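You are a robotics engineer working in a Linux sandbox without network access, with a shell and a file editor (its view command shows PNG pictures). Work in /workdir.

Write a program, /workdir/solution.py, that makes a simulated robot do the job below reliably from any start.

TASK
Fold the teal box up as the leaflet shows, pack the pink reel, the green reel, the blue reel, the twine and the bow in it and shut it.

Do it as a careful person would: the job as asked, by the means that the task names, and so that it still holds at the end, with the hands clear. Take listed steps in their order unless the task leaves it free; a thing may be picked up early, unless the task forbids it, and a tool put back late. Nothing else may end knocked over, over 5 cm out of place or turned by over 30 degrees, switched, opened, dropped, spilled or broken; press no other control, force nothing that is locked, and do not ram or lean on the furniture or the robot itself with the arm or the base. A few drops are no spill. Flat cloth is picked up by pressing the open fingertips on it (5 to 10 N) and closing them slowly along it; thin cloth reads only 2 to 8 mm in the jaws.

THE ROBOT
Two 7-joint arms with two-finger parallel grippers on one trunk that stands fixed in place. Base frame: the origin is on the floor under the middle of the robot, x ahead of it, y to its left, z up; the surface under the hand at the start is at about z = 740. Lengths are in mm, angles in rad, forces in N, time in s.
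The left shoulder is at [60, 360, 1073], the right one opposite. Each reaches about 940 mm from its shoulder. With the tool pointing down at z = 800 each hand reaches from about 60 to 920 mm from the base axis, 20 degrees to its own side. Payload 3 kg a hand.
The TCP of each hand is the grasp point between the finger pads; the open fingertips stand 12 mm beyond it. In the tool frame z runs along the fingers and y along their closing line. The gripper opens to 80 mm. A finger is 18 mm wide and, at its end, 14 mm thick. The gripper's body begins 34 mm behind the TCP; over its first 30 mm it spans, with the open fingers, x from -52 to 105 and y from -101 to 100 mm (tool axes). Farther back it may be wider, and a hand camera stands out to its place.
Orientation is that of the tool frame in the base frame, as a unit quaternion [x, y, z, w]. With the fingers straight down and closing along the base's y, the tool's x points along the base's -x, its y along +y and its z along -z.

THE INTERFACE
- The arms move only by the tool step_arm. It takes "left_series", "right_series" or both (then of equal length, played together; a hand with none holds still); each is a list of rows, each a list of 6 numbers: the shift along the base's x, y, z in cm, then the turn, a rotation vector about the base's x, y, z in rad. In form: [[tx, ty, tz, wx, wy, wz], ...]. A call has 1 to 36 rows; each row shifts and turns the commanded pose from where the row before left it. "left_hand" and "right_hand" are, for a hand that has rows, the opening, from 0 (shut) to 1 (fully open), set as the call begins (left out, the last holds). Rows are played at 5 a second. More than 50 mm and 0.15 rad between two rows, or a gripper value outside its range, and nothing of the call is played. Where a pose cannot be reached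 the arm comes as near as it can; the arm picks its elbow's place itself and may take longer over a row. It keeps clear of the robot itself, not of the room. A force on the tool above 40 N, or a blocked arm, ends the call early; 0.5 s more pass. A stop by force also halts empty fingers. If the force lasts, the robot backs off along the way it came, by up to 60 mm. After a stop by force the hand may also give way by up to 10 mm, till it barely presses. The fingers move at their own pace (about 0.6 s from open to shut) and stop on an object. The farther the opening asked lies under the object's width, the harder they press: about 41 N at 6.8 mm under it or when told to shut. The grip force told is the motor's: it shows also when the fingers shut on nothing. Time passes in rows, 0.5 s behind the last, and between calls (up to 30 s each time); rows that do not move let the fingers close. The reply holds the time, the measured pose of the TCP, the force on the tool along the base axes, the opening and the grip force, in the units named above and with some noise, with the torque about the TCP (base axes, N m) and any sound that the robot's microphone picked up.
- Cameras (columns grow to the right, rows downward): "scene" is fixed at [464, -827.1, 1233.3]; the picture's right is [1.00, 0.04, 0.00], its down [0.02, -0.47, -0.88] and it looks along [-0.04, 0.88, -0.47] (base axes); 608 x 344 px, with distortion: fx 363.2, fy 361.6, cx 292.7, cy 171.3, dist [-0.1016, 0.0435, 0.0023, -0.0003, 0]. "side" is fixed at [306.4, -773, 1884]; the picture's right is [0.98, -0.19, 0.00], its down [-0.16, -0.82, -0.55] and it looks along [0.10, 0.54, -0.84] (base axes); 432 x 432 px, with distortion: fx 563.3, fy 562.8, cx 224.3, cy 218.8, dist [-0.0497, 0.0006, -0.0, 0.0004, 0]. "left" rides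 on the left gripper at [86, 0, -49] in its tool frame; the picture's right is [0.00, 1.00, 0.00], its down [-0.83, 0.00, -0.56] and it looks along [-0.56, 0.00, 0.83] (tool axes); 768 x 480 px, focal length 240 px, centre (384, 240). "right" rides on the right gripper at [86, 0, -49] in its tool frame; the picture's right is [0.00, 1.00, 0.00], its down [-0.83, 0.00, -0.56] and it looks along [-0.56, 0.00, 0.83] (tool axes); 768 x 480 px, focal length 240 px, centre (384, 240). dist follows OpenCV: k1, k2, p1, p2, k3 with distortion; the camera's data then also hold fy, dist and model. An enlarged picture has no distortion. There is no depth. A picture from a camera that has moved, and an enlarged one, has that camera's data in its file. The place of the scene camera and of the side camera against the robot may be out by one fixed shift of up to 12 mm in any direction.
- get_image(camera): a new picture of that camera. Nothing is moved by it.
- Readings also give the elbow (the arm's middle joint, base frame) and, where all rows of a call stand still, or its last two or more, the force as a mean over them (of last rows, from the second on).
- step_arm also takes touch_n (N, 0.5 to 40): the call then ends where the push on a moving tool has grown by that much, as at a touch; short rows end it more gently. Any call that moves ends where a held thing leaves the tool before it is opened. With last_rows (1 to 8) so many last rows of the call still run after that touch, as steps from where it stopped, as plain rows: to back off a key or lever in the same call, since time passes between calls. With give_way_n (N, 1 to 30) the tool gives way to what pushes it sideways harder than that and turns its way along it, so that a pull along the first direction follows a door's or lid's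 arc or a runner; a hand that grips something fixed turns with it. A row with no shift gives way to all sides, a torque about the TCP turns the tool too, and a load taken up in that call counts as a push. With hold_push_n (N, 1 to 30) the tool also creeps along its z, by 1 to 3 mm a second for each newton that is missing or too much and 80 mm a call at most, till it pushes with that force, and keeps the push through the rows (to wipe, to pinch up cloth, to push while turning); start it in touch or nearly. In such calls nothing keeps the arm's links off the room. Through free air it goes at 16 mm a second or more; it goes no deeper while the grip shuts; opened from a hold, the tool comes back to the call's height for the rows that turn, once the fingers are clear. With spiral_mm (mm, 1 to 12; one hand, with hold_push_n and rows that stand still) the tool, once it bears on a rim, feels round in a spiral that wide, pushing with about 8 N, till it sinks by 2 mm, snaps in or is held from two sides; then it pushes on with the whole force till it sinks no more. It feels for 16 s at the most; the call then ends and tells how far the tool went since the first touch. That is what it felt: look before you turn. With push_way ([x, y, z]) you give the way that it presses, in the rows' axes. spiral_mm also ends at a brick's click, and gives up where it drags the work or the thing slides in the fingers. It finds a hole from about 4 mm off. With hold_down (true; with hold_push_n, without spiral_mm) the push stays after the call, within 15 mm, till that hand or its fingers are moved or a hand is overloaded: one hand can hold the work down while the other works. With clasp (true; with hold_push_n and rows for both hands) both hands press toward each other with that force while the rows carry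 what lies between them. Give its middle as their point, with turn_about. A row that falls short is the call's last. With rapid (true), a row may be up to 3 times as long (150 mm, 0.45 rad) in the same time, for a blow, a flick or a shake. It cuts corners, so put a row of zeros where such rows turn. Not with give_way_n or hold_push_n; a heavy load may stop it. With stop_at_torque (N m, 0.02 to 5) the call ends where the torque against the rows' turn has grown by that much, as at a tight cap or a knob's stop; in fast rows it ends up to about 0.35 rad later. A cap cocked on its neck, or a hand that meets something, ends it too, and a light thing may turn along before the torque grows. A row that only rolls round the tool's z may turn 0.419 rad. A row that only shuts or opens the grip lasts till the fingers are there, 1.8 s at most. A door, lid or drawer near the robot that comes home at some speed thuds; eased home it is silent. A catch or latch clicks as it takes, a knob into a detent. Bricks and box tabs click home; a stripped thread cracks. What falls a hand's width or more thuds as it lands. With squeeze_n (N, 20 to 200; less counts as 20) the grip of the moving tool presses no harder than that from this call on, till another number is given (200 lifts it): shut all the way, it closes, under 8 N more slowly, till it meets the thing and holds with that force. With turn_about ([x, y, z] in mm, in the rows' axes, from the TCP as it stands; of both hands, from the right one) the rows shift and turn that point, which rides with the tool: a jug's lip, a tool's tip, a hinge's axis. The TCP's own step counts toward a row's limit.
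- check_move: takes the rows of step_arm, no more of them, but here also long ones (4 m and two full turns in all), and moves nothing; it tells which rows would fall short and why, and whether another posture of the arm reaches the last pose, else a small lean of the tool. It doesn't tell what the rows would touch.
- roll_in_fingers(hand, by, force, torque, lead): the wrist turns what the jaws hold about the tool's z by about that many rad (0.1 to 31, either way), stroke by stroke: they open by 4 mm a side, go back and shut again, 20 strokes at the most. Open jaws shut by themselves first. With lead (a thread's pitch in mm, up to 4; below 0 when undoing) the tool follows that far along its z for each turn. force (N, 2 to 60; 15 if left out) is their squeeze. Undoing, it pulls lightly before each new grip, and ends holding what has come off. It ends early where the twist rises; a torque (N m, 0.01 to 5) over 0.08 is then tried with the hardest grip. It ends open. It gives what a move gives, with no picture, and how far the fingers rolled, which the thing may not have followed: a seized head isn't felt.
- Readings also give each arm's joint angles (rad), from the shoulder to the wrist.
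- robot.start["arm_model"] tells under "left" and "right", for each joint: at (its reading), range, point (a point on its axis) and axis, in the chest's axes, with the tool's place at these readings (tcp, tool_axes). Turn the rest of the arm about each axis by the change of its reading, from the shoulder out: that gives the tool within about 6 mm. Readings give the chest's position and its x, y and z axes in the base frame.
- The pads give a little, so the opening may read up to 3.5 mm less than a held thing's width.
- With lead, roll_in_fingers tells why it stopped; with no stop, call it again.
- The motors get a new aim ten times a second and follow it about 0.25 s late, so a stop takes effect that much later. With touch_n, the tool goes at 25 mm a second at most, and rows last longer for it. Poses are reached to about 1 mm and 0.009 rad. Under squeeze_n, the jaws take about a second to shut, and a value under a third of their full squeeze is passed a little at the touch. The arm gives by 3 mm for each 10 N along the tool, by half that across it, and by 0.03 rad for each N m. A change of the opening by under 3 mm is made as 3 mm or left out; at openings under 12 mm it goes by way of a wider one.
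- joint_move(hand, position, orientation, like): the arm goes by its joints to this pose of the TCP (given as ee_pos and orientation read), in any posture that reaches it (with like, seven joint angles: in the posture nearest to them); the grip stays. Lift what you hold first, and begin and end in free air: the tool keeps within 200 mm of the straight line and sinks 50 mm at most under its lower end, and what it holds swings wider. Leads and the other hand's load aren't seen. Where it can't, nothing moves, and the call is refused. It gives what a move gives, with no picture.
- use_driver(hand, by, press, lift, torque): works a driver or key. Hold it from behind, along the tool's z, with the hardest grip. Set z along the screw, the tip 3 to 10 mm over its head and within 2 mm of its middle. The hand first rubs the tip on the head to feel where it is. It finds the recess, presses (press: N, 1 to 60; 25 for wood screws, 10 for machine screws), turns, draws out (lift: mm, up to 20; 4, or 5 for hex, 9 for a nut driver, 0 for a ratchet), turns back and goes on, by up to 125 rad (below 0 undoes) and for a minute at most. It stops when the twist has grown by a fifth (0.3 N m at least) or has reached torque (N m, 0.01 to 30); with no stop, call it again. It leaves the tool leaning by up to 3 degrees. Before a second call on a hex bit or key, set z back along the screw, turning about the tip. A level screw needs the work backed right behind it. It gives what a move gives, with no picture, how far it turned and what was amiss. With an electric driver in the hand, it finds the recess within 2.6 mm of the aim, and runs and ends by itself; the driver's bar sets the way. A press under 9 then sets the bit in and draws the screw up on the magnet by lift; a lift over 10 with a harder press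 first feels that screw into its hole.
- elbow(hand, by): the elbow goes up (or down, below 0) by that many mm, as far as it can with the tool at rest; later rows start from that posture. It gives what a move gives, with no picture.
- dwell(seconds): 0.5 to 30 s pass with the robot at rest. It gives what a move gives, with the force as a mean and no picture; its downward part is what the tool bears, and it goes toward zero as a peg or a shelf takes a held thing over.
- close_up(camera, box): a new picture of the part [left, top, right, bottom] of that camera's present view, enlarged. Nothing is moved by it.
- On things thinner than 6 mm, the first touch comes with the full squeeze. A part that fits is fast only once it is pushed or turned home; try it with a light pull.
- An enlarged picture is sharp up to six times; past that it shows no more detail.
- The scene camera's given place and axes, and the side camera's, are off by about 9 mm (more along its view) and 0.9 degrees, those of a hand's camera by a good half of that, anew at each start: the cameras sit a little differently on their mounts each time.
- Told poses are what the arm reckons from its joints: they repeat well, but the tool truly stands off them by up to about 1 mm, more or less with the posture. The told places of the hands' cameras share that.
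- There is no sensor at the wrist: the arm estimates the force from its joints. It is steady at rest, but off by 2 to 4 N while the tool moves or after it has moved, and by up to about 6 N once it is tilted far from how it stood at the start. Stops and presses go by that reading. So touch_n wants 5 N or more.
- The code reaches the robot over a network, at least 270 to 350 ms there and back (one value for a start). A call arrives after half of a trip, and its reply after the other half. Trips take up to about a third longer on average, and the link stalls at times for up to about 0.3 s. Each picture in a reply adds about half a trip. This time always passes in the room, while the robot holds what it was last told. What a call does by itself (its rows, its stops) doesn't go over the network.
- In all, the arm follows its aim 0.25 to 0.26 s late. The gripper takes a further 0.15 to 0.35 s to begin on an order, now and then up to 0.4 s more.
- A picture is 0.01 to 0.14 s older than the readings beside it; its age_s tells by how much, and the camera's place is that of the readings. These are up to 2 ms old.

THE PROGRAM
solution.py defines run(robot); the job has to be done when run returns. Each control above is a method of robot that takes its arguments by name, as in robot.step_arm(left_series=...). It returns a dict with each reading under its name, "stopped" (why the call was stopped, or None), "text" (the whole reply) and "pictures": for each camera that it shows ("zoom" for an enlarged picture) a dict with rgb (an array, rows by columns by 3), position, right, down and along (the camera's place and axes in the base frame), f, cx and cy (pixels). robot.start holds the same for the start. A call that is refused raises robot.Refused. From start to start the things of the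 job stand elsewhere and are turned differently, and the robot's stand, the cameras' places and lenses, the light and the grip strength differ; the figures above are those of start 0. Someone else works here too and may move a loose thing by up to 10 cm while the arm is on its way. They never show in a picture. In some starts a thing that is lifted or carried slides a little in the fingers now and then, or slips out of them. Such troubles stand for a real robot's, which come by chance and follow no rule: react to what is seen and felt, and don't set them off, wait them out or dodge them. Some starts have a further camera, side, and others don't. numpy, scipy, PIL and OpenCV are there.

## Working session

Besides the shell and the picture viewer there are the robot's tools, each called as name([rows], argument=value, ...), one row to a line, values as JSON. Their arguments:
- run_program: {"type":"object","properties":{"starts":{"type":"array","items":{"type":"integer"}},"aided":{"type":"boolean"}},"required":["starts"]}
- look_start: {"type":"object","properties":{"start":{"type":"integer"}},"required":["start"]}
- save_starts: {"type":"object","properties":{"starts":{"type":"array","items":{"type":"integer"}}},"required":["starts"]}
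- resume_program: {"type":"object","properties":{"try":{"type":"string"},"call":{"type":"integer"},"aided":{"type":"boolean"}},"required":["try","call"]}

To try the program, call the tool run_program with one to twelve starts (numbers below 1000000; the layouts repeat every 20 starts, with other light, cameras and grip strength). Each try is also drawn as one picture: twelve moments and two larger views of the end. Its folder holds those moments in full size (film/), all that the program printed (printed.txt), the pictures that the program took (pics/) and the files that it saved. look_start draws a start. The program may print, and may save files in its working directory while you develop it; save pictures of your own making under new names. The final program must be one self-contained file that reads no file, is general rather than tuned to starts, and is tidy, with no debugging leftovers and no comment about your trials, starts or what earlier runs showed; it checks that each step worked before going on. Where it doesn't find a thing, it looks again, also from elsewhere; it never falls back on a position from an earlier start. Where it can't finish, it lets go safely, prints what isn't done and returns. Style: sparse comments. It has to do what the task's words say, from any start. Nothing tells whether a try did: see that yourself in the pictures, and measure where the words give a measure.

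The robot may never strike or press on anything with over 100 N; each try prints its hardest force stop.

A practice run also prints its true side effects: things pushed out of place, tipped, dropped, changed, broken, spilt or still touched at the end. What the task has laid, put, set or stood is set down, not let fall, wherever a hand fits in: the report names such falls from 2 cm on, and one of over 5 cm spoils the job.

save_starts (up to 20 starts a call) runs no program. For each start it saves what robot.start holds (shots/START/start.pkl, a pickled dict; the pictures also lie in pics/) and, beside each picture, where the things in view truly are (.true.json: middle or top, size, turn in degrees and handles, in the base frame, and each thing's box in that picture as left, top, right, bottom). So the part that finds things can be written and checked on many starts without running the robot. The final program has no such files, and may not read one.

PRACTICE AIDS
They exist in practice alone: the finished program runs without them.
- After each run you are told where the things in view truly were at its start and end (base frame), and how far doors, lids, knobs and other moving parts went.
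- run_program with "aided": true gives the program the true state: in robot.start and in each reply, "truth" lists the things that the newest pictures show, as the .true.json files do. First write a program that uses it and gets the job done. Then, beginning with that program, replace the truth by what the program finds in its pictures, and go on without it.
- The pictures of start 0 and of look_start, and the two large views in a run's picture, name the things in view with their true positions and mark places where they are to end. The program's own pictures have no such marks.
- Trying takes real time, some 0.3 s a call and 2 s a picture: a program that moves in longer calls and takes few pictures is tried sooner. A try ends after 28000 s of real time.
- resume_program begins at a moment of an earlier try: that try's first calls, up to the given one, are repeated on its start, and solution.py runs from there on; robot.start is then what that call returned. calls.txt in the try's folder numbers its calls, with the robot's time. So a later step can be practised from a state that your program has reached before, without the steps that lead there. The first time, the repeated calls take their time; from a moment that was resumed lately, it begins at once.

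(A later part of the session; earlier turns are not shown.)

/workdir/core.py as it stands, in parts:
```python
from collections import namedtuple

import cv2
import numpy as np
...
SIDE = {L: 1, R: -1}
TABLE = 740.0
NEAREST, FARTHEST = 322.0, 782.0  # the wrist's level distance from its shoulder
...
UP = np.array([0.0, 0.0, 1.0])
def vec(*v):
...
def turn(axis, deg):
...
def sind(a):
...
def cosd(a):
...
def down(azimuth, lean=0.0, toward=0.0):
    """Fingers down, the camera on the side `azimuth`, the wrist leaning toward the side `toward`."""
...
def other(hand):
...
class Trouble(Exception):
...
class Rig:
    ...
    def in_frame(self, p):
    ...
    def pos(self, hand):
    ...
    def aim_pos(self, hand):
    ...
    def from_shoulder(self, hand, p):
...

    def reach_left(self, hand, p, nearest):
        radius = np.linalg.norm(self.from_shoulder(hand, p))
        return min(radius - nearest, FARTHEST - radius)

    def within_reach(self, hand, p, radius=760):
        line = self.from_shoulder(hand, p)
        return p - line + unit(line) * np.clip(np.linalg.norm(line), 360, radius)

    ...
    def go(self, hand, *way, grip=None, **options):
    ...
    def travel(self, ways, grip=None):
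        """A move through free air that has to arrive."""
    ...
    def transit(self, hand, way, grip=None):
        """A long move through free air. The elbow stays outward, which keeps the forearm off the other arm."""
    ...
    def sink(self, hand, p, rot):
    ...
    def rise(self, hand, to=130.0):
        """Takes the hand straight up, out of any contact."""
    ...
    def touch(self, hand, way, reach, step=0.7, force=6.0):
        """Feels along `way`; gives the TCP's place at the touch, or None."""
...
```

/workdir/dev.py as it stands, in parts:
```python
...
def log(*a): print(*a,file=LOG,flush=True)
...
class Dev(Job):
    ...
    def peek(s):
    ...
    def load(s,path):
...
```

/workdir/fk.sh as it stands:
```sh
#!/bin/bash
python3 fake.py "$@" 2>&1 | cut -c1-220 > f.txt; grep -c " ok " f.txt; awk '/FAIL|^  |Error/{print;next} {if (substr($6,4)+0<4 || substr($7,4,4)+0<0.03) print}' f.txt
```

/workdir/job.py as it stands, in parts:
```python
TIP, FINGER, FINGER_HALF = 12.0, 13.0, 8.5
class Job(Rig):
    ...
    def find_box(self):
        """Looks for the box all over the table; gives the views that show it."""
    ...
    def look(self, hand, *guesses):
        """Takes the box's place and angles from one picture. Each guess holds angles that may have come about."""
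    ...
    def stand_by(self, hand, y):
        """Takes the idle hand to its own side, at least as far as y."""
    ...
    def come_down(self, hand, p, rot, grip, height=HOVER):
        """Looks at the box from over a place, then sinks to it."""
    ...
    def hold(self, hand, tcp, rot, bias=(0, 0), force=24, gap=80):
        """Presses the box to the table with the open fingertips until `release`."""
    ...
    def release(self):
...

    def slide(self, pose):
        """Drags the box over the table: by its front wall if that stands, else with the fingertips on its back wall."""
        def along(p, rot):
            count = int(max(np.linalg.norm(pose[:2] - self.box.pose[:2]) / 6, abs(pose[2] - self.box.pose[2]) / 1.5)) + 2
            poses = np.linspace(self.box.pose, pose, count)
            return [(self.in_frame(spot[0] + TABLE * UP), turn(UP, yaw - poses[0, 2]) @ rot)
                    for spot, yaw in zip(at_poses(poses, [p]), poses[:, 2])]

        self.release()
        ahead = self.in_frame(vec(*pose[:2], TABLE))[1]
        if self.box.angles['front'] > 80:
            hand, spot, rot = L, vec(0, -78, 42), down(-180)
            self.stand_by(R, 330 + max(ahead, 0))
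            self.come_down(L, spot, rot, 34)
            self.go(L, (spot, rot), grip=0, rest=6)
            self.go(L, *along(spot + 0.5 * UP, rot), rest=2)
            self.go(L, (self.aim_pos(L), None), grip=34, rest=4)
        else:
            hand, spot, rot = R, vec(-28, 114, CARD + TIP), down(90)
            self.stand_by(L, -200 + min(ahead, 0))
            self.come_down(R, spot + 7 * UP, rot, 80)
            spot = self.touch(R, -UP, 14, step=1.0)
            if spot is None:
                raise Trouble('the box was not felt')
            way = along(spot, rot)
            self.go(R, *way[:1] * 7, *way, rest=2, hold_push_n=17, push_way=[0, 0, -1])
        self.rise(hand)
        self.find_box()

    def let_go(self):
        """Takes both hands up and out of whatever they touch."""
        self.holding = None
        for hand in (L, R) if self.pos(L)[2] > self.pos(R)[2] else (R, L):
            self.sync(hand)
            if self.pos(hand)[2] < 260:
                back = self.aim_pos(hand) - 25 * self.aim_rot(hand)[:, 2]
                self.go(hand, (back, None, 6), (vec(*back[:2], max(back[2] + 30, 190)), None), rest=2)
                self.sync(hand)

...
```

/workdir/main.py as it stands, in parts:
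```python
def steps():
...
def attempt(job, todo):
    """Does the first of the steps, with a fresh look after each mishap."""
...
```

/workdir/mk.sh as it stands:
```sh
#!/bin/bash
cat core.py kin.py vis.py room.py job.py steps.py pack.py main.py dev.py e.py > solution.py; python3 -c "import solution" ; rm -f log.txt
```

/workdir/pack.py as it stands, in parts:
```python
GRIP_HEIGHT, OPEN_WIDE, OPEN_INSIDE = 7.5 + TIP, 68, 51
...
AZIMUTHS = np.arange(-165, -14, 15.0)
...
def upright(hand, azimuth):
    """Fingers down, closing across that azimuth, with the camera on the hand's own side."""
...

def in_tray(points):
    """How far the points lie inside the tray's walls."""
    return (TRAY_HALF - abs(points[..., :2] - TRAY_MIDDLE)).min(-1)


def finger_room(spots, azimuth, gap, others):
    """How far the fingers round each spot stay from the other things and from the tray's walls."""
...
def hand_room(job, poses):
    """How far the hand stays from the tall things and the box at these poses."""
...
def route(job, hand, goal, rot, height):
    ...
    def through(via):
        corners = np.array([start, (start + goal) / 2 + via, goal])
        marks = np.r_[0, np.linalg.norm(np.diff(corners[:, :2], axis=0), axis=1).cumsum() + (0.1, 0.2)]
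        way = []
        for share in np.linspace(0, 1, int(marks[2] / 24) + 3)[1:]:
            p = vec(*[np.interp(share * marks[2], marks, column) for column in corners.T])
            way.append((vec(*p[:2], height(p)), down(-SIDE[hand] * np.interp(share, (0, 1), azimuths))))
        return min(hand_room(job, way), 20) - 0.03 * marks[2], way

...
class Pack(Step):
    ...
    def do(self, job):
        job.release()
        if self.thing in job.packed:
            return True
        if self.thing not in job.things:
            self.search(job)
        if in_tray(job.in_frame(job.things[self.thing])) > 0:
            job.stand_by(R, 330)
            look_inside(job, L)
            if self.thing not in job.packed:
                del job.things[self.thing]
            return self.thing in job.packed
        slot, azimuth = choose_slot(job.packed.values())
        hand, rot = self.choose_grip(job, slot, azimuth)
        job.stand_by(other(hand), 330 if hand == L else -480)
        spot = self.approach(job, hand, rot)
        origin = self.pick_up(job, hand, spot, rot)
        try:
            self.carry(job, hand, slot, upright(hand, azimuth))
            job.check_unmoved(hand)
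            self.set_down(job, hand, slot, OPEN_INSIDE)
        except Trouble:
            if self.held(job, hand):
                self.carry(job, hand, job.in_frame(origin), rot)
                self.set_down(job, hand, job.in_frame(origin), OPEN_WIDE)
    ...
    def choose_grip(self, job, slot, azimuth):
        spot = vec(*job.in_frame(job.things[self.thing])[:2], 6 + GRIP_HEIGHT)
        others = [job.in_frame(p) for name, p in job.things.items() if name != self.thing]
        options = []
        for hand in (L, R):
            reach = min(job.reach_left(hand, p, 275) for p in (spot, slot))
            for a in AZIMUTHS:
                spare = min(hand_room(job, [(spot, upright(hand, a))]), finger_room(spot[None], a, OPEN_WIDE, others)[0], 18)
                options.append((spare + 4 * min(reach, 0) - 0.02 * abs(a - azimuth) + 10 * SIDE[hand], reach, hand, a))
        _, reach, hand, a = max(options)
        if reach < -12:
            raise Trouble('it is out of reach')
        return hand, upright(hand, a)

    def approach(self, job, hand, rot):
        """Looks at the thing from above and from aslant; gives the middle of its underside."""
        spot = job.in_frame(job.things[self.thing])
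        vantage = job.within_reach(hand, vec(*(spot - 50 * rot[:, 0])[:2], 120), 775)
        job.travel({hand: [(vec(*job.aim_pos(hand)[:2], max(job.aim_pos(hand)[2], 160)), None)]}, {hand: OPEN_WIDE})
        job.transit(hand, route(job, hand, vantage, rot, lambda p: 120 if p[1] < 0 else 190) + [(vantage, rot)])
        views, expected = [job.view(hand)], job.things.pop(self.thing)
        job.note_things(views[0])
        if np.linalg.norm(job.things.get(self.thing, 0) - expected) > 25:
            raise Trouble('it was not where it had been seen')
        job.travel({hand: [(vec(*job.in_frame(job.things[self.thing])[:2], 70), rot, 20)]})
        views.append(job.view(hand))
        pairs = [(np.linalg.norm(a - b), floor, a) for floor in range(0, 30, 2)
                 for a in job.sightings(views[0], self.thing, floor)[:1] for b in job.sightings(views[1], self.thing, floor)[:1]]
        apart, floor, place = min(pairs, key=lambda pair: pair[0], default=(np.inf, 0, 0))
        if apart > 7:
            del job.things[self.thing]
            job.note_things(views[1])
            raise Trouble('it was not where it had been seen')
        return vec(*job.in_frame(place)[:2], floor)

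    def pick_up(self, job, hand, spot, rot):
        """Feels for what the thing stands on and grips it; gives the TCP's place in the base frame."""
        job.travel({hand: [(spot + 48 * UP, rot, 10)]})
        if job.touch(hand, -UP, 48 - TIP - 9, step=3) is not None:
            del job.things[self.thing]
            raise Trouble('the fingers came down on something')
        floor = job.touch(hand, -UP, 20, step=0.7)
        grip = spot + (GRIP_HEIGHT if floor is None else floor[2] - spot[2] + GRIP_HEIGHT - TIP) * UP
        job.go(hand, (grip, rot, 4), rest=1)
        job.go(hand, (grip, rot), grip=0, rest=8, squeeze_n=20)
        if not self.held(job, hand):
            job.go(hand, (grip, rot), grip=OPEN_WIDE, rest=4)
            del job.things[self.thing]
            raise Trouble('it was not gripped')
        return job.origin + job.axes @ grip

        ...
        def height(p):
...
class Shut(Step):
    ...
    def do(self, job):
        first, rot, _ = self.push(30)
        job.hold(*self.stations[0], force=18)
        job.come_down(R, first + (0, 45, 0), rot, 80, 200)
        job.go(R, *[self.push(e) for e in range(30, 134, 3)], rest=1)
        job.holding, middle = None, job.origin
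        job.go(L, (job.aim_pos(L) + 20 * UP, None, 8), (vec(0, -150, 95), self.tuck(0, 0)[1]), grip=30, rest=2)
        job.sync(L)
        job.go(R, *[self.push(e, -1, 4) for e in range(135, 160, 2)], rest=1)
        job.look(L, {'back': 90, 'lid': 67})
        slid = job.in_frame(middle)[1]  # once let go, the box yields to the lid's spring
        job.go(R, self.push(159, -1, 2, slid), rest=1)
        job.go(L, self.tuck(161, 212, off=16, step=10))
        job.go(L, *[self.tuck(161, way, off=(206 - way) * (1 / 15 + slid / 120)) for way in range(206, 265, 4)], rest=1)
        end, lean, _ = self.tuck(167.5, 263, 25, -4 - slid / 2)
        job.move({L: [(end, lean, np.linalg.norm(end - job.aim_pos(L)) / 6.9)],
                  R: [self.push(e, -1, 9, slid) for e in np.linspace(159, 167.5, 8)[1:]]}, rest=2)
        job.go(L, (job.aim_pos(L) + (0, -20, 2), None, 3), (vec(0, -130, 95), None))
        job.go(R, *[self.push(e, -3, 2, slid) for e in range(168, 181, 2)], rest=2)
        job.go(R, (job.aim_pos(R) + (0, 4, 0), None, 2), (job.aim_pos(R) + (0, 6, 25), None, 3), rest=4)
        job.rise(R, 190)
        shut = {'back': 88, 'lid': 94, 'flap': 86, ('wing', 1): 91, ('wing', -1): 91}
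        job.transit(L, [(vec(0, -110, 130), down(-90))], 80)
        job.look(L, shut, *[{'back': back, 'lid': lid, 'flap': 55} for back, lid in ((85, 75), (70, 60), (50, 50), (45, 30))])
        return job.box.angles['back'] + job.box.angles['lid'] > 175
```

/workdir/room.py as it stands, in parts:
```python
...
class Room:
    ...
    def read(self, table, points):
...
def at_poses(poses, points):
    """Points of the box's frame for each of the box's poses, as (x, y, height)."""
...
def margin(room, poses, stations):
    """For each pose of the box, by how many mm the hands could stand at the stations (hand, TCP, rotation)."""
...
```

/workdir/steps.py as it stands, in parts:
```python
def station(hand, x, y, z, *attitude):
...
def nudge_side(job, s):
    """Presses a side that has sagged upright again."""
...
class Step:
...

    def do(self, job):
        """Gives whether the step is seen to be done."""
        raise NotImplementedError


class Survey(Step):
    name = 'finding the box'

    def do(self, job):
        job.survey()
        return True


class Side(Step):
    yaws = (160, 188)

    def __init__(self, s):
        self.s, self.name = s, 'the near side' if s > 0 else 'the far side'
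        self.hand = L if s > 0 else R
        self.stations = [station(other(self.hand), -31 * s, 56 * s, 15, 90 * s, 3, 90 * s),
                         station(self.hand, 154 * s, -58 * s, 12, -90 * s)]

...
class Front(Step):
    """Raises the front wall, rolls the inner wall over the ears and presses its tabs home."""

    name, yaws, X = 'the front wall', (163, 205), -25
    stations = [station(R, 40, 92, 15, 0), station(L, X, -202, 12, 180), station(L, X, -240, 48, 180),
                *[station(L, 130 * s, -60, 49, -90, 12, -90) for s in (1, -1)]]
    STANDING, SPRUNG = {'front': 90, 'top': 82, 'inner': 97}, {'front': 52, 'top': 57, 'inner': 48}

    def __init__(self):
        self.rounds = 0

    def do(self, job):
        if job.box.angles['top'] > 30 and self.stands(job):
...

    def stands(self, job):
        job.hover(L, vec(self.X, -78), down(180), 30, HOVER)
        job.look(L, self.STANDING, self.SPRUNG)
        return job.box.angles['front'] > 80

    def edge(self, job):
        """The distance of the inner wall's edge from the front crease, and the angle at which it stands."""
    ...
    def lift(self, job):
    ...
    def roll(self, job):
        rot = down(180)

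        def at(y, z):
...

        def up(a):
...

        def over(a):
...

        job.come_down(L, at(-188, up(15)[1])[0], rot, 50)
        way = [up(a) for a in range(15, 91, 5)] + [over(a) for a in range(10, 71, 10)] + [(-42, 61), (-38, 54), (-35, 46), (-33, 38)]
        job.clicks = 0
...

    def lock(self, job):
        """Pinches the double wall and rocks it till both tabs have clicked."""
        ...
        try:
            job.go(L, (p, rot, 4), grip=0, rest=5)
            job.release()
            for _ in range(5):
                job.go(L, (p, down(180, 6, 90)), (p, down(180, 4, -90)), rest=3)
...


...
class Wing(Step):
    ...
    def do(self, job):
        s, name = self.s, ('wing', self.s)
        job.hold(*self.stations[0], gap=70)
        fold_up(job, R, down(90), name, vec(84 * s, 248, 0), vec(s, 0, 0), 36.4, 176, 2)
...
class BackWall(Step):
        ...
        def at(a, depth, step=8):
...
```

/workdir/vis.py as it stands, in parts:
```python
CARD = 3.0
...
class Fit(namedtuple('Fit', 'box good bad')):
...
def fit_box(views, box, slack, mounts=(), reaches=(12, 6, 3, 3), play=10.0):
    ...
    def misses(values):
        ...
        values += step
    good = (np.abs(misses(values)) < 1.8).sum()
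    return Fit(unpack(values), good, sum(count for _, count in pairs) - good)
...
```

```bash
cd /workdir && cat > ed.py <<'EOF'
def sub(f,a,b):
    s=open(f).read(); assert s.count(a)==1,(f,s.count(a),a); open(f,'w').write(s.replace(a,b))
def between(f,a,b,new):
    s=open(f).read(); i=s.index(a); j=s.index(b,i); open(f,'w').write(s[:i]+new+s[j:])
EOF
python3 - <<'EOF'
from ed import *
sub('vis.py',"(np.abs(misses(values)) < 1.8)","(np.abs(misses(values)) < 2.3)")
between('job.py',"    def slide(self, pose):","    def let_go(self)",'''    def slide(self, pose):
        """Moves the box over the table: by a wall that stands, else with the fingertips on its flat back wall."""
        count = int(max(np.linalg.norm(pose[:2] - self.box.pose[:2]) / 6, abs(pose[2] - self.box.pose[2]) / 1.5)) + 2
        poses, angles = np.linspace(self.box.pose, pose, count), self.box.angles

        def along(p):
            poses = np.linspace(self.box.pose, pose, count)
            return [(self.in_frame(place[0] + TABLE * UP), turn(UP, yaw - poses[0, 2]) @ rot)
                    for place, yaw in zip(at_poses(poses, [p]), poses[:, 2])]

        grips = [station(L, 0, -78, 42, -180)] if angles['front'] > 80 else []
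        grips += [station(h, s * (86.5 + 39 * cosd(angles['side', s])), 0, 42, -90 * SIDE[h])
                  for h in (L, R) for s in (1, -1) if angles['side', s] > 76]
        spare = [min(margin(self.room, poses, [grip]).min(), 0) for grip in grips]
        pinch = angles['front'] > 80 or max(spare, default=-np.inf) > -5
        hand, spot, rot = grips[np.argmax(spare)] if pinch else station(R, -28, 114, CARD + TIP + 7, 90)
        self.release()
        self.stand_by(other(hand), SIDE[hand] * (330 + max(SIDE[hand] * self.in_frame(vec(*pose[:2], TABLE))[1], 0)))
        self.come_down(hand, spot, rot, 34 if pinch else 80)
        if pinch:
            try:
                self.go(hand, (spot, rot), grip=0, rest=6)
                self.go(hand, *along(spot + 0.5 * UP), rest=2)
            finally:
                self.go(hand, (self.aim_pos(hand), None), grip=34, rest=4)
        else:
            spot = self.touch(hand, -UP, 14, step=1.0)
            if spot is None:
                raise Trouble('the box was not felt')
            way = along(spot)
            self.go(hand, *way[:1] * 7, *way, rest=2, hold_push_n=17, push_way=[0, 0, -1])
        self.rise(hand)
        self.find_box()

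''')
sub('job.py',"""        poses, angles = np.linspace(self.box.pose, pose, count), self.box.angles
""","""        angles = self.box.angles
""")
sub('job.py',"margin(self.room, poses, [grip])","margin(self.room, np.linspace(self.box.pose, pose, count), [grip])")
sub('steps.py',"station(L, X, -240, 48, 180)","station(L, X, -251, 24, 180)")
between('steps.py',"        way = [up(a) for a in range(15, 91, 5)]","    def lock(self, job):",'''        way = [up(a) for a in range(15, 91, 5)] + [over(a) for a in range(10, 71, 10)] + [(-42, 61)]
        job.clicks = 0
        job.box.angles.update(self.SPRUNG)
        job.go(L, *[at(*p) for p in way])
        for jaws in ((50, -101, 57, 16), (36, -84, 50, 16), (36, -84, 38, 12), (36, -84, 24, 7), (33, -84, 18, 4)):
            self.straddle(job, *jaws)
        job.release()  # the tabs jolt the base when they meet it
        for jaws in ((26, -84, 14, 0), (21, -84, 9, 0)):
            self.straddle(job, *jaws)
        if job.pos(L)[2] > 33:
            raise Trouble('the inner wall did not go down')

    def straddle(self, job, gap, outer, inner, lean):
        """Takes the outer fingertip to that y and the inner one to that height. The lean keeps the wall off the pad's upper edge."""
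        rot = down(180, lean, -90)
        tcp = vec(self.X, outer + gap / 2 * cosd(lean), inner - gap / 2 * sind(lean)) - TIP * rot[:, 2]
        for _ in range(2):
            with suppress(Overload):
                if not job.go(L, (tcp, rot, 4), grip=gap, rest=1, touch_n=20):
                    return

''')
sub('steps.py',"""            job.go(L, (p, rot, 4), grip=0, rest=5)
            job.release()
""","""            job.go(L, (p, rot, 4), grip=0, rest=5)
""")
sub('steps.py',"job.hold(*self.stations[0], gap=70)","job.hold(*self.stations[0], bias=(2 * s, 0), gap=70)")
sub('core.py',"from collections import namedtuple\n","from collections import namedtuple\nfrom contextlib import suppress\n")
between('core.py',"    def reach_left(self","    def within_reach",'''    def beyond_reach(self, hand, p):
        """How far a place is too far (above 0) or too near (below 0) for the upright hand."""
        radius = np.linalg.norm(self.from_shoulder(hand, p))
        return radius - np.clip(radius, NEAREST + 4, FARTHEST)

    def reaching(self, hand, p, rot):
        """The rotation, leaning as much as the arm needs to get to p."""
        lean = np.clip(self.beyond_reach(hand, p) / 3.6, -20, 20)
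        return turn(np.cross(self.from_shoulder(hand, p), UP), lean) @ rot

''')
sub('pack.py',"            way.append((vec(*p[:2], height(p)), down(-SIDE[hand] * np.interp(share, (0, 1), azimuths))))",
"            way.append((vec(*p[:2], height(p)), job.reaching(hand, p, down(-SIDE[hand] * np.interp(share, (0, 1), azimuths)))))")
between('pack.py',"        options = []\n","    def approach(",'''        options = []
        for hand in (L, R):
            short = max(abs(job.beyond_reach(hand, spot)) - 60, abs(job.beyond_reach(hand, slot)) - 15, 0)
            for a in np.r_[AZIMUTHS, 0, 15]:
                rot = job.reaching(hand, spot, upright(hand, a))
                spare = min(hand_room(job, [(spot, rot)]), finger_room(spot[None], a, OPEN_WIDE, others)[0], 18)
                options.append((spare - 20 * short - 2 * dip(rot) - 0.02 * abs(a - azimuth) + 10 * SIDE[hand], short, hand, a))
        _, short, hand, a = max(options)
        if short > 10:
            raise Trouble('it is out of reach')
        return hand, upright(hand, a)

''')
sub('pack.py','''def in_tray(points):''','''def dip(rot):
    """How much lower than the middle between the open fingertips their lowest corner is."""
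    return abs(rot[2, :2]) @ (FINGER_HALF, OPEN_WIDE / 2 + FINGER)


def in_tray(points):''')
sub('pack.py',"""        job.travel({hand: [(vec(*job.in_frame(job.things[self.thing])[:2], 70), rot, 20)]})
""","""        spot = job.in_frame(job.things[self.thing])
        job.travel({hand: [(vec(*spot[:2], 70), job.reaching(hand, spot, rot), 20)]})
""")
sub('pack.py',"origin = self.pick_up(job, hand, spot, rot)","origin = self.pick_up(job, hand, spot, job.reaching(hand, spot, rot))")
between('pack.py',"        if job.touch(hand, -UP, 48 - TIP - 9, step=3)","        job.go(hand, (grip, rot, 4), rest=1)",'''        if job.touch(hand, -UP, 48 - TIP - dip(rot) - 9, step=3) is not None:
            del job.things[self.thing]
            raise Trouble('the fingers came down on something')
        floor = job.touch(hand, -UP, 20, step=0.7)
        grip = spot + GRIP_HEIGHT * UP
        if floor is not None:
            grip[2] = floor[2] + max(GRIP_HEIGHT - TIP - dip(rot), 1.5)
''')
between('pack.py',"        job.transit(L, [(vec(0, -110, 130), down(-90))], 80)","        return job.box.angles['back'] + job.box.angles['lid'] > 175",'''        job.stand_by(R, 330)
        job.transit(L, [(vec(0, -130, 220), None), (job.within_reach(L, vec(60, -70, 220)), down(0))], 80)
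        ajar = ((88, 84), (85, 72), (70, 60), (50, 50), (45, 30))
        job.look(L, shut, *[{'back': back, 'lid': lid, 'flap': 55} for back, lid in ajar])
''')
EOF
python3 - <<'EOF'
exec(open('/workdir/core.py').read())
# sign check: too far -> wrist toward the shoulder
line=vec(800,0,0); r=turn(np.cross(line,UP),10)@down(90); print('wrist offset',-207*r[:,2])
EOF
./mk.sh; ./fk.sh 0,2; awk '{print $1,$3,$5}' f.txt | grep "^[0-9]" | tr '\n' ';'
```

```text
wrist offset [-35.94517278  -0.         203.85520487]
34
60/2 ok t1400 h222 slides2 gap3@far_wing:look_over lim0.17@front wall:roll/release['r4'] q2 0.20@back wall:do/release
56/2 ok t1591 h284 slides6 gap1@far_wing:look_over lim0.06@front wall:slide/look_over['r1'] q2 0.28@back wall:do/release
57/0 ok t1449 h222 slides7 gap10@front_wall:roll/release lim0.00@near front ear:slide/stand_by['r1'] q2 0.42@front wall:roll/release
57/2 ok t1555 h256 slides6 gap11@front_wall:roll/release lim0.00@near front ear:slide/stand_by['r1'] q2 0.37@front wall:roll/release
79/2 ok t1689 h316 slides8 gap9@front_wall:roll/release lim0.00@near back ear:slide/look_over['r1'] q2 0.30@back wall:do/release
65/0 ok t1311 h178 slides4 gap8@front_wall:roll/release lim0.00@far front ear:slide/look_over['r1'] q2 0.18@back wall:do/release
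65/2 ok t1422 h210 slides4 gap11@front_wall:roll/release lim0.00@far front ear:slide/look_over['r1'] q2 0.17@back wall:do/release
60/0 t1170 slides2;60/2 t1400 slides2;63/0 t1148 slides2;63/2 t1371 slides2;44/0 t1150 slides2;44/2 t1397 slides2;47/0 t1091 slides1;47/2 t1333 slides2;48/0 t1207 slides3;48/2 t1356 slides3;51/0 t1164 slides2;51/2 t1398 slides2;52/0 t1268 slides4;52/2 t1472 slides6;54/0 t1147 slides2;54/2 t1387 slides2;56/0 t1398 slides6;56/2 t1591 slides6;57/0 t1449 slides7;57/2 t1555 slides6;58/0 t1288 slides4;58/2 t1486 slides4;79/0 t1568 slides9;79/2 t1689 slides8;21/0 t1280 slides4;21/2 t1432 slides4;26/0 t1142 slides2;26/2 t1372 slides2;65/0 t1311 slides4;65/2 t1422 slides4;69/0 t1125 slides2;69/2 t1351 slides2;73/0 t1280 slides4;73/2 t1456 slides4;
```

```bash
cd /workdir && awk '$2>628 && $2<640' runs/071_start85/calls.txt; cat > e.py <<'EOF'
def main(g):
    aim=dict(g.aim); g.load('/workdir/runs/071_start85/state_4.pkl'); g.aim=aim; g.holding=None
    g.show=('front wall','wall top','inner wall','left front ear','right front ear','left side','right side'); g.cam='left'
    g.box.angles.update(Front.SPRUNG); g.let_go(); g.find_box()
    st=Front.straddle
    def st2(self,job,*a): st(self,job,*a); g.peek()
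    Front.straddle=st2
    todo=steps()[5:]
    attempt(g,todo)
EOF
./mk.sh
```

```text
285 629.3 s step_arm
286 632.3 s step_arm
287 635.4 s step_arm
288 637.0 s joint_move
289 638.3 s joint_move
```

resume_program(try="071_start85", call=287, aided=true)

```text
start 85: the program ran to its end; ended at 1328 s after 375 calls; force stops 1, the hardest at 98 N; side effects: none; picture: runs/073_start85/film.png
truly, at the start (base frame, mm): teal box middle [437.0, 6.0, 741.0], turned 177.0 degrees; pink reel middle [480.0, 345.0, 757.0], turned -138.0 degrees; teal box inside top [437.0, 4.0, 743.0], turned 177.0 degrees; green reel middle [568.0, 368.0, 757.0], turned -138.0 degrees; blue reel middle [536.0, 283.0, 757.0], turned -138.0 degrees; twine middle [624.0, 306.0, 757.0], turned -138.0 degrees; bow middle [593.0, 221.0, 757.0], turned -138.0 degrees; box leaflet middle [716.0, -120.0, 873.0], turned -96.0 degrees; teal box left side middle [547.0, 0.0, 741.0], turned to 0.0 degrees (shut 90.0, open 0.0); teal box left front ear middle [552.0, 107.0, 741.0], turned to -0.0 degrees (shut 90.0, open 0.0); gift wrap work board middle [566.0, 310.0, 744.0], turned -138.0 degrees; teal box left back ear middle [541.0, -104.0, 741.0], turned to 0.0 degrees (shut 90.0, open 0.0); yellow t-shirt middle [501.0, 609.0, 770.0], its own corners (two of the hem, then the upper outer ends) [[471.0, 597.0, 751.0], [496.0, 592.0, 741.0], [561.0, 524.0, 741.0], [477.0, 710.0, 742.0]], the middle of its top edge [547.0, 627.0, 742.0], 22% lying open; teal box front wall middle [442.0, 111.0, 741.0], turned to -0.0 degrees (shut 90.0, open 0.0); teal box left lid wing middle [526.0, -207.0, 741.0], turned to 0.0 degrees (shut 90.0, open 0.0); teal box back wall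 middle [431.0, -99.0, 741.0], turned to -0.0 degrees (shut 90.0, open 0.0)
truly, at the end (base frame, mm): teal box middle [391.0, -73.0, 742.0], turned 177.0 degrees; pink reel middle [480.0, 345.0, 757.0], turned -138.0 degrees; teal box inside top [391.0, -74.0, 743.0], turned 177.0 degrees; green reel middle [568.0, 368.0, 757.0], turned -138.0 degrees; blue reel middle [536.0, 283.0, 757.0], turned -138.0 degrees; twine middle [624.0, 306.0, 757.0], turned -138.0 degrees; bow middle [593.0, 221.0, 757.0], turned -138.0 degrees; teal box inner wall middle [396.0, 20.0, 801.0], turned to 27.8 degrees (shut 90.0, open 0.0); teal box wall top middle [397.0, 37.0, 781.0], turned to 56.6 degrees (shut 90.0, open 0.0); teal box left front ear middle [454.0, 2.0, 767.0], turned to 90.5 degrees (shut 90.0, open 0.0); teal box front wall middle [396.0, 24.0, 760.0], turned to 50.9 degrees (shut 90.0, open 0.0); teal box right back ear middle [282.0, -167.0, 764.0], turned to -36.0 degrees (shut 90.0, open 0.0); teal box right front ear middle [337.0, 9.0, 766.0], turned to 89.9 degrees (shut 90.0, open 0.0); teal box left side middle [478.0, -78.0, 765.0], turned to 86.8 degrees (shut 90.0, open 0.0); teal box right side middle [303.0, -68.0, 765.0], turned to 87.4 degrees (shut 90.0, open 0.0); teal box back wall middle [385.0, -178.0, 742.0], turned to -0.0 degrees (shut 90.0, open 0.0)
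truly, parts that move: teal box left side turns from 90 (shut) to 0 (open) degrees: 0 at the start, 0 to 159.4 on the way, 86.8 at the end; teal box left front ear turns from 90 (shut) to 0 (open) degrees: -0 at the start, -71.6 to 170.9 on the way, 90.5 at the end; teal box left back ear turns from 90 (shut) to 0 (open) degrees: 0 at the start, -71.5 to 0 on the way, -35.6 at the end; teal box front wall turns from 90 (shut) to 0 (open) degrees: -0 at the start, -0 to 90.7 on the way, 50.9 at the end; teal box left lid wing turns from 90 (shut) to 0 (open) degrees: 0 at the start, 0 to 0.1 on the way, 0.1 at the end; teal box back wall turns from 90 (shut) to 0 (open) degrees: -0 at the start, -0.1 to -0 on the way, -0 at the end; teal box inner wall turns from 90 (shut) to 0 (open) degrees: 0 at the start, -1.2 to 56.6 on the way, 27.8 at the end; teal box wall top turns from 90 (shut) to 0 (open) degrees: -0 at the start, -0 to 97.7 on the way, 56.6 at the end
Looking again: the inner wall did not go down
Looking again: the inner wall did not go down
Looking again: the inner wall did not go down
Looking again: the inner wall did not go down
TROUBLE the inner wall did not go down t1328 ['       ~~~~~~~~~~^^^^^', '    self.roll(job)', '  File "solution.py", line 1196, in roll']
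```

```bash
cd /workdir; grep -v "hop\|transit" runs/073_start85/log.txt | awk '/peek/&&!f{f=1; print p2; print p1} f{print} {p2=p1;p1=$0}' | sed 's/ r\[.*g[0-9]* / /' | cut -c3-150 | head -60
```

```text
  t744 go L[-24.2,-81.0,73.5] e[0.8,-1.0,0.5] F[-0.5,-1.5,1.3] g50 
  t745 go L[-24.4,-81.5,63.2] e[0.6,-1.2,1.6] F[-0.3,-1.2,5.7] g51 
  t745 peek front=45 inner=34 fe-=90 s-=87 fe+=89 s+=87 top=83 box[0.6,-2.1,1.0] tilt0
  t747 go L[-24.6,-77.7,65.7] e[0.0,0.0,0.0] F[1.7,-2.6,6.9] g36 touch
  t749 go L[-24.7,-75.6,66.7] e[0.0,0.0,0.0] F[0.8,-3.2,7.4] g36 touch
  t749 peek front=61 inner=26 fe-=93 s-=87 fe+=92 s+=87 top=83 box[0.6,-2.1,1.0] tilt0
  t751 go L[-24.8,-74.9,66.2] e[0.0,0.0,0.0] F[2.1,-3.2,7.8] g36 touch
  t753 go L[-24.6,-75.0,65.5] e[0.0,0.0,0.0] F[-0.7,-4.5,7.0] g36 touch
  t753 peek front=60 inner=27 fe-=93 s-=87 fe+=92 s+=88 top=84 box[0.6,-2.1,1.0] tilt0
  t755 go L[-24.7,-74.2,64.7] e[0.0,0.0,0.0] F[0.7,-2.4,6.9] g36 touch
  t756 go L[-24.7,-74.2,64.3] e[0.0,0.0,0.0] F[0.8,-2.9,7.4] g36 touch
  t756 peek front=60 inner=29 fe-=94 s-=88 fe+=92 s+=88 top=83 box[0.6,-2.1,1.0] tilt0
  t758 go L[-24.9,-74.1,63.6] e[0.0,0.0,0.0] F[2.1,-2.2,8.2] g33 touch
  t760 go L[-24.7,-73.8,63.4] e[0.0,0.0,0.0] F[1.0,-3.4,7.2] g33 touch
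  t760 peek front=61 inner=30 fe-=94 s-=88 fe+=92 s+=88 top=82 box[0.6,-2.1,1.0] tilt0
  t763 go l[-24.8,-73.5,63.2] e[-0.1,0.3,-0.2] F[0.9,-2.1,7.4] g33 R[42.0,91.5,123.9] e[0.2,-0.3,-6.1] F[-0.2,0.8,-0.3] g80 
  t764 go L[-25.2,-72.7,61.8] e[0.0,0.0,0.0] F[1.4,-1.1,7.0] g26 touch
  t766 go L[-25.5,-72.2,61.6] e[0.0,0.0,0.0] F[1.3,-0.7,5.1] g26 touch
  t766 peek front=59 inner=37 fe-=94 s-=90 fe+=93 s+=90 top=79 box[-0.6,3.8,2.0] tilt0
  t768 go L[-25.1,-72.0,61.9] e[0.0,0.0,0.0] F[-0.3,-0.4,3.0] g21 touch
  t770 go L[-24.9,-71.9,61.6] e[0.0,0.0,0.0] F[1.8,-1.4,6.2] g21 touch
  t770 peek front=59 inner=42 fe-=94 s-=90 fe+=92 s+=90 top=76 box[0.5,1.9,1.0] tilt0
t770 the inner wall did not go down @do/roll
  t773 go l[-25.3,-72.7,61.8] e[-0.4,-0.8,0.2] F[1.1,0.7,3.0] g21 R[42.1,91.3,190.0] e[-0.1,-0.0,0.0] F[-1.5,-1.0,-0.1] g80 
  t776 go L[-25.0,-74.9,189.2] e[0.3,-1.0,-0.8] F[-0.7,-0.3,-1.0] g21 
find v8 moved[1.4,-5.0,-0.4] err[-2.0,2.1,-0.2] inner=28/48 be+=-36/-36 top=57/57 be-=-36/-36 s+=87/86 front=51/50
look v9 l moved[-2.0,0.9,0.2] err[0.0,1.3,-0.1] inner=28/38 top=57/51 fe-=93/95 front=51/49 fe+=92/94 s-=87/86 s+=87/87 be-=-36/-37
look v10 r moved[1.2,-0.5,0.0] err[-1.2,1.7,-0.1] be+=-36/-36 inner=28/38 s+=87/87 top=57/50 front=51/49 be-=-36/-37
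  t819 sink R[39.7,92.0,21.9] e[-0.3,0.0,-0.1] F[-0.3,-0.1,1.9] g80 
  t822 go R[39.9,92.2,15.4] e[0.0,0.0,0.0] F[-0.1,-0.0,1.0] g80 touch
  t825 go R[40.0,92.1,15.2] e[-1.5,-0.3,-0.2] F[-4.5,3.3,20.7] g79 
look v11 l moved[1.0,-0.3,0.2] err[-2.1,2.0,0.1] be+=-36/-36 s+=87/86 fe+=92/93 be-=-36/-37 inner=28/38 s-=87/83
  t834 sink L[130.0,-59.6,48.8] e[0.0,0.4,-0.2] F[1.3,-0.8,1.4] g0 
  t836 go L[101.7,-60.3,49.0] e[1.7,-0.3,0.0] F[5.2,-1.1,0.6] g0 
  t839 go L[130.8,-60.2,49.3] e[0.8,-0.2,0.3] F[-1.5,0.0,0.3] g0 
  t841 go L[130.5,-59.8,129.8] e[0.5,0.2,-0.2] F[0.2,-1.5,0.1] g0 
look v12 l moved[-1.6,0.7,-0.1] err[-0.5,1.4,-0.0] be+=-36/-36 s+=87/86 s-=87/86 fe-=93/94 be-=-36/-36 inner=28/38
  t850 sink L[-129.9,-59.8,49.0] e[0.1,0.2,0.0] F[0.3,0.3,1.2] g0 
  t852 go L[-100.0,-60.4,49.1] e[0.0,-0.4,0.1] F[-0.4,-0.0,0.2] g0 
  t854 go L[-129.5,-59.9,49.3] e[0.5,0.1,0.3] F[1.6,0.9,-0.1] g0 
  t856 go L[-129.5,-60.2,130.1] e[0.5,-0.2,0.1] F[1.2,0.4,0.2] g0 
look v13 l moved[0.0,0.0,0.0] err[-0.5,1.4,-0.0] be+=-36/-36 s+=87/86 be-=-36/-36 top=57/50 inner=28/38 s-=87/86
  t866 sink L[-24.5,-226.0,24.7] e[0.5,-0.0,0.4] F[-1.4,-0.6,0.7] g50 
  t881 go L[-24.6,-80.6,73.1] e[0.4,-0.6,0.1] F[0.0,0.0,1.5] g50 
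  t882 go L[-24.8,-81.6,63.5] e[0.2,-1.4,1.9] F[-0.6,-1.4,4.6] g51 
  t882 peek front=46 inner=33 fe-=93 s-=87 fe+=92 s+=87 top=82 box[0.5,-1.4,1.0] tilt0
  t885 go L[-24.9,-77.8,65.8] e[0.0,0.0,0.0] F[1.0,-4.0,7.6] g37 touch
  t886 go L[-24.9,-75.2,66.5] e[0.0,0.0,0.0] F[1.0,-3.3,8.0] g36 touch
  t886 peek front=62 inner=26 fe-=93 s-=87 fe+=92 s+=87 top=83 box[0.5,-1.4,1.0] tilt0
  t888 go L[-25.2,-74.2,66.2] e[0.0,0.0,0.0] F[1.6,-3.7,7.4] g36 touch
  t890 go L[-25.1,-74.2,65.7] e[0.0,0.0,0.0] F[2.7,-3.5,8.7] g37 touch
  t890 peek front=62 inner=26 fe-=93 s-=87 fe+=92 s+=88 top=84 box[0.5,-1.4,1.0] tilt0
  t892 go L[-25.0,-74.3,65.2] e[0.0,0.0,0.0] F[2.4,-3.6,7.2] g37 touch
  t894 go L[-25.3,-73.8,64.4] e[0.0,0.0,0.0] F[2.0,-3.0,7.3] g37 touch
  t894 peek front=61 inner=28 fe-=93 s-=88 fe+=91 s+=88 top=83 box[0.5,-1.4,1.0] tilt0
  t896 go L[-25.1,-73.8,63.6] e[0.0,0.0,0.0] F[2.2,-2.8,7.3] g33 touch
  t897 go L[-25.0,-72.8,63.2] e[0.0,0.0,0.0] F[0.9,-4.0,9.0] g33 touch
  t897 peek front=62 inner=30 fe-=94 s-=88 fe+=92 s+=88 top=82 box[0.5,-1.4,1.0] tilt0
  t900 go l[-25.3,-72.8,63.1] e[-0.3,0.1,-0.1] F[0.8,-2.9,7.0] g33 R[41.9,92.3,123.7] e[1.1,-0.4,-6.3] F[-0.9,-1.0,-0.3] g80 
  t902 go L[-26.0,-71.9,61.9] e[0.0,0.0,0.0] F[1.8,-2.2,7.0] g26 touch
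```

```bash
cd /workdir && python3 - <<'EOF'
from ed import *
between('steps.py',"    def do(self, job):\n        if job.box.angles['top'] > 30 and","    def stands(self",'''    def do(self, job):
        curled = job.box.angles['top'] > 30
        if curled and self.stands(job):
            job.sink(L, vec(self.X, -78, 27), down(180))
        else:
            job.hold(*self.stations[0], bias=(0, -1), force=20)
            for _ in range(3):
                if self.edge(job)[1] < 17:
                    self.lift(job)
            if self.edge(job)[1] < 17:
                raise Trouble('the front wall did not rise')
            for s in (1, -1):
                nudge_side(job, s)
            (self.set_up_again if curled else self.roll)(job)
            self.turn_down(job)
        self.lock(job)
        job.rise(L)
        self.rounds += 1
        return self.stands(job) and (job.clicks >= 2 or self.rounds >= 3)

''')
between('steps.py',"        job.clicks = 0\n","    def lock(self",'''        job.box.angles.update(self.SPRUNG)
        job.go(L, *[at(*p) for p in way])
        self.straddle(job, (50, -101, 57, 16))

    def set_up_again(self, job):
        """Pushes a wall that has sprung back upright with the outer finger, and brings the inner one over it."""
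        job.come_down(L, *self.jaws(80, -130, 66, 25), 80, 170)
        self.straddle(job, (80, -100, 71, 25), (80, -84, 74, 25), (68, -84, 69, 25), (56, -84, 64, 25), (46, -84, 58, 23))

    def turn_down(self, job):
        job.clicks = 0
        self.straddle(job, (36, -84, 50, 16), (36, -84, 38, 12), (36, -84, 24, 7), (33, -84, 18, 4))
        job.release()  # the tabs jolt the base when they meet it
        self.straddle(job, (26, -84, 14, 0), (21, -84, 9, 0))
        if job.pos(L)[2] > 33:
            raise Trouble('the inner wall did not go down')

    def jaws(self, gap, outer, inner, lean):
        """The pose with the outer fingertip at that y and the inner one at that height. Leaning, only the tip meets the wall."""
        rot = down(180, lean, -90)
        return vec(self.X, outer + gap / 2 * cosd(lean), inner - gap / 2 * sind(lean)) - TIP * rot[:, 2], rot

    def straddle(self, job, *stages):
        for stage in stages:
            for _ in range(2):
                with suppress(Overload):
                    if not job.go(L, (*self.jaws(*stage), 4), grip=stage[0], rest=1, touch_n=20):
                        break

''')
sub('e.py',"def st2(self,job,*a): st(self,job,*a); g.peek()","def st2(self,job,*a):\n        for x in a: st(self,job,x); g.peek()")
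sub('e.py',"attempt(g,todo)","log(todo[0].do(g))")
EOF
./mk.sh
```

```text
(no output)
```

resume_program(try="071_start85", call=287, aided=true)

```text
start 85: the program ran to its end; ended at 777 s after 84 calls; force stops 0; side effects: none; picture: runs/074_start85/film.png
truly, at the start (base frame, mm): teal box middle [437.0, 6.0, 741.0], turned 177.0 degrees; pink reel middle [480.0, 345.0, 757.0], turned -138.0 degrees; teal box inside top [437.0, 4.0, 743.0], turned 177.0 degrees; green reel middle [568.0, 368.0, 757.0], turned -138.0 degrees; blue reel middle [536.0, 283.0, 757.0], turned -138.0 degrees; twine middle [624.0, 306.0, 757.0], turned -138.0 degrees; bow middle [593.0, 221.0, 757.0], turned -138.0 degrees; box leaflet middle [716.0, -120.0, 873.0], turned -96.0 degrees; teal box left side middle [547.0, 0.0, 741.0], turned to 0.0 degrees (shut 90.0, open 0.0); teal box left front ear middle [552.0, 107.0, 741.0], turned to -0.0 degrees (shut 90.0, open 0.0); gift wrap work board middle [566.0, 310.0, 744.0], turned -138.0 degrees; teal box left back ear middle [541.0, -104.0, 741.0], turned to 0.0 degrees (shut 90.0, open 0.0); yellow t-shirt middle [501.0, 609.0, 770.0], its own corners (two of the hem, then the upper outer ends) [[471.0, 597.0, 751.0], [496.0, 592.0, 741.0], [561.0, 524.0, 741.0], [477.0, 710.0, 742.0]], the middle of its top edge [547.0, 627.0, 742.0], 22% lying open; teal box front wall middle [442.0, 111.0, 741.0], turned to -0.0 degrees (shut 90.0, open 0.0); teal box left lid wing middle [526.0, -207.0, 741.0], turned to 0.0 degrees (shut 90.0, open 0.0); teal box back wall middle [431.0, -99.0, 741.0], turned to -0.0 degrees (shut 90.0, open 0.0)
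truly, at the end (base frame, mm): teal box middle [392.0, -52.0, 742.0], turned 178.0 degrees; pink reel middle [480.0, 345.0, 757.0], turned -138.0 degrees; teal box inside top [392.0, -54.0, 743.0], turned 178.0 degrees; green reel middle [568.0, 368.0, 757.0], turned -138.0 degrees; blue reel middle [536.0, 283.0, 757.0], turned -138.0 degrees; twine middle [624.0, 306.0, 757.0], turned -138.0 degrees; bow middle [593.0, 221.0, 757.0], turned -138.0 degrees; teal box wall top middle [395.0, 26.0, 789.0], turned to 79.3 degrees (shut 90.0, open 0.0); teal box inner wall middle [395.0, 23.0, 767.0], turned to 99.7 degrees (shut 90.0, open 0.0); teal box front wall middle [395.0, 30.0, 765.0], turned to 89.5 degrees (shut 90.0, open 0.0); teal box left front ear middle [453.0, 24.0, 766.0], turned to 89.6 degrees (shut 90.0, open 0.0); teal box right back ear middle [286.0, -148.0, 765.0], turned to -36.1 degrees (shut 90.0, open 0.0); teal box right front ear middle [337.0, 28.0, 766.0], turned to 89.6 degrees (shut 90.0, open 0.0); teal box right side middle [305.0, -49.0, 765.0], turned to 88.8 degrees (shut 90.0, open 0.0); teal box back wall middle [389.0, -157.0, 742.0], turned to 0.0 degrees (shut 90.0, open 0.0); teal box left side middle [479.0, -55.0, 765.0], turned to 88.8 degrees (shut 90.0, open 0.0)
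truly, parts that move: teal box left side turns from 90 (shut) to 0 (open) degrees: 0 at the start, 0 to 90.9 on the way, 88.8 at the end; teal box left front ear turns from 90 (shut) to 0 (open) degrees: -0 at the start, -0 to 93.1 on the way, 89.6 at the end; teal box left back ear turns from 90 (shut) to 0 (open) degrees: 0 at the start, -35.7 to 0 on the way, -35.7 at the end; teal box front wall turns from 90 (shut) to 0 (open) degrees: -0 at the start, -0 to 90.5 on the way, 89.5 at the end; teal box left lid wing turns from 90 (shut) to 0 (open) degrees: 0 at the start, 0 to 0 on the way, 0 at the end; teal box back wall turns from 90 (shut) to 0 (open) degrees: -0 at the start, -0.8 to -0 on the way, 0 at the end; teal box inner wall turns from 90 (shut) to 0 (open) degrees: 27.6 at the start, 27.6 to 106.1 on the way, 99.7 at the end; teal box wall top turns from 90 (shut) to 0 (open) degrees: 56.6 at the start, 56.2 to 96.9 on the way, 79.3 at the end
DONE t777
```

```bash
cd /workdir; grep -v "hop\|transit" runs/074_start85/log.txt | awk '/peek/&&!f{f=1; print p2; print p1} f{print} {p2=p1;p1=$0}' | sed 's/ r\[.*g[0-9]* / /' | cut -c3-130 | head -44
```

```text
  t730 sink L[-24.9,-99.1,60.4] e[0.1,-0.3,0.4] F[0.6,-0.3,0.5] g80 
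  t733 go L[-25.4,-69.4,65.0] e[-0.4,-0.6,0.0] F[-0.1,-2.4,-0.2] g80 
  t733 peek front=65 inner=28 fe-=89 s-=87 fe+=89 s+=87 top=56 box[0.3,-0.3,1.0] tilt0
  t735 go L[-24.9,-53.5,68.0] e[0.1,-0.7,0.0] F[2.0,-3.1,-1.0] g80 
  t735 peek front=89 inner=28 fe-=90 s-=87 fe+=90 s+=87 top=56 box[0.3,-0.3,1.0] tilt0
  t737 go L[-25.5,-58.8,65.7] e[-0.5,-0.6,0.2] F[0.1,-1.5,1.0] g68 
  t737 peek front=89 inner=28 fe-=93 s-=87 fe+=92 s+=87 top=56 box[0.3,-0.3,1.0] tilt0
  t739 go L[-25.1,-64.7,63.3] e[-0.1,-1.0,0.3] F[1.0,-1.5,1.0] g56 
  t739 peek front=88 inner=28 fe-=93 s-=87 fe+=92 s+=87 top=56 box[0.3,-0.3,1.0] tilt0
  t741 go L[-25.3,-68.4,60.1] e[-0.3,-0.9,0.0] F[1.5,0.3,2.3] g47 
  t741 peek front=88 inner=28 fe-=93 s-=87 fe+=92 s+=87 top=57 box[0.3,-0.3,1.0] tilt0
  t743 go L[-25.2,-70.5,57.0] e[-0.2,-0.5,0.4] F[-0.6,-1.7,1.9] g36 
  t743 peek front=89 inner=30 fe-=93 s-=87 fe+=92 s+=87 top=66 box[0.3,-0.3,1.0] tilt0
  t745 go L[-25.1,-69.1,46.8] e[-0.1,-0.2,0.8] F[0.5,-0.4,4.7] g36 
  t745 peek front=89 inner=37 fe-=93 s-=88 fe+=92 s+=88 top=79 box[0.3,-0.3,1.0] tilt0
  t748 go L[-25.0,-68.1,34.7] e[-0.0,-0.5,1.0] F[-1.0,-0.6,4.2] g36 
  t748 peek front=88 inner=42 fe-=90 s-=89 fe+=90 s+=89 top=92 box[0.3,-0.3,1.0] tilt0
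  t749 go L[-25.2,-68.9,30.0] e[-0.2,-0.5,1.2] F[-0.3,-0.6,5.1] g32 
  t749 peek front=88 inner=47 fe-=90 s-=90 fe+=90 s+=90 top=96 box[0.3,-0.3,1.0] tilt0
  t752 go l[-25.0,-68.8,29.5] e[-0.0,-0.4,0.7] F[0.0,-0.2,3.5] g32 R[41.8,92.8,123.6] e[0.1,-0.0,-6.4] F[-0.7,-0.7,-0.7] g80 
  t754 go L[-25.2,-70.7,27.1] e[-0.2,0.3,1.1] F[0.2,-0.7,2.5] g24 
  t754 peek front=89 inner=60 fe-=90 s-=90 fe+=90 s+=90 top=97 box[0.2,1.7,1.0] tilt0
  t756 go L[-25.0,-71.7,25.9] e[-0.0,1.8,4.9] F[1.3,1.5,13.5] g22 
  t756 peek front=89 inner=63 fe-=90 s-=90 fe+=90 s+=90 top=96 box[0.2,1.7,1.0] tilt0
  t759 go L[-25.3,-73.7,25.8] e[-0.3,2.3,4.8] F[1.4,2.4,14.4] g18 
  t761 go L[-25.5,-76.4,25.1] e[-0.5,-0.4,4.1] F[2.0,-1.9,11.4] g11 
  t763 go L[-25.7,-76.4,23.6] e[-0.7,1.6,7.6] F[2.7,2.5,21.7] g10  heard: click, click
  t764 go L[-25.3,-78.6,22.4] e[-0.3,-0.6,0.4] F[-0.3,0.3,0.9] g30 
  t767 go L[-24.2,-78.3,129.8] e[0.8,-0.3,-0.2] F[-0.3,-0.1,0.4] g30 
look v7 l moved[0.2,-2.6,-0.4] err[-0.5,-0.1,-0.3] top=79/81 inner=100/97 front=90/89 fe-=90/94 be+=-36/-36 fe+=90/93 s+=89/88 s
ue
  t774 go L[-24.2,-80.6,190.2] e[0.2,-0.3,0.2] F[-0.9,0.9,-1.0] g30 
  t777 go R[41.8,90.7,190.2] e[0.5,0.2,0.2] F[1.1,-0.5,0.2] g80 
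```

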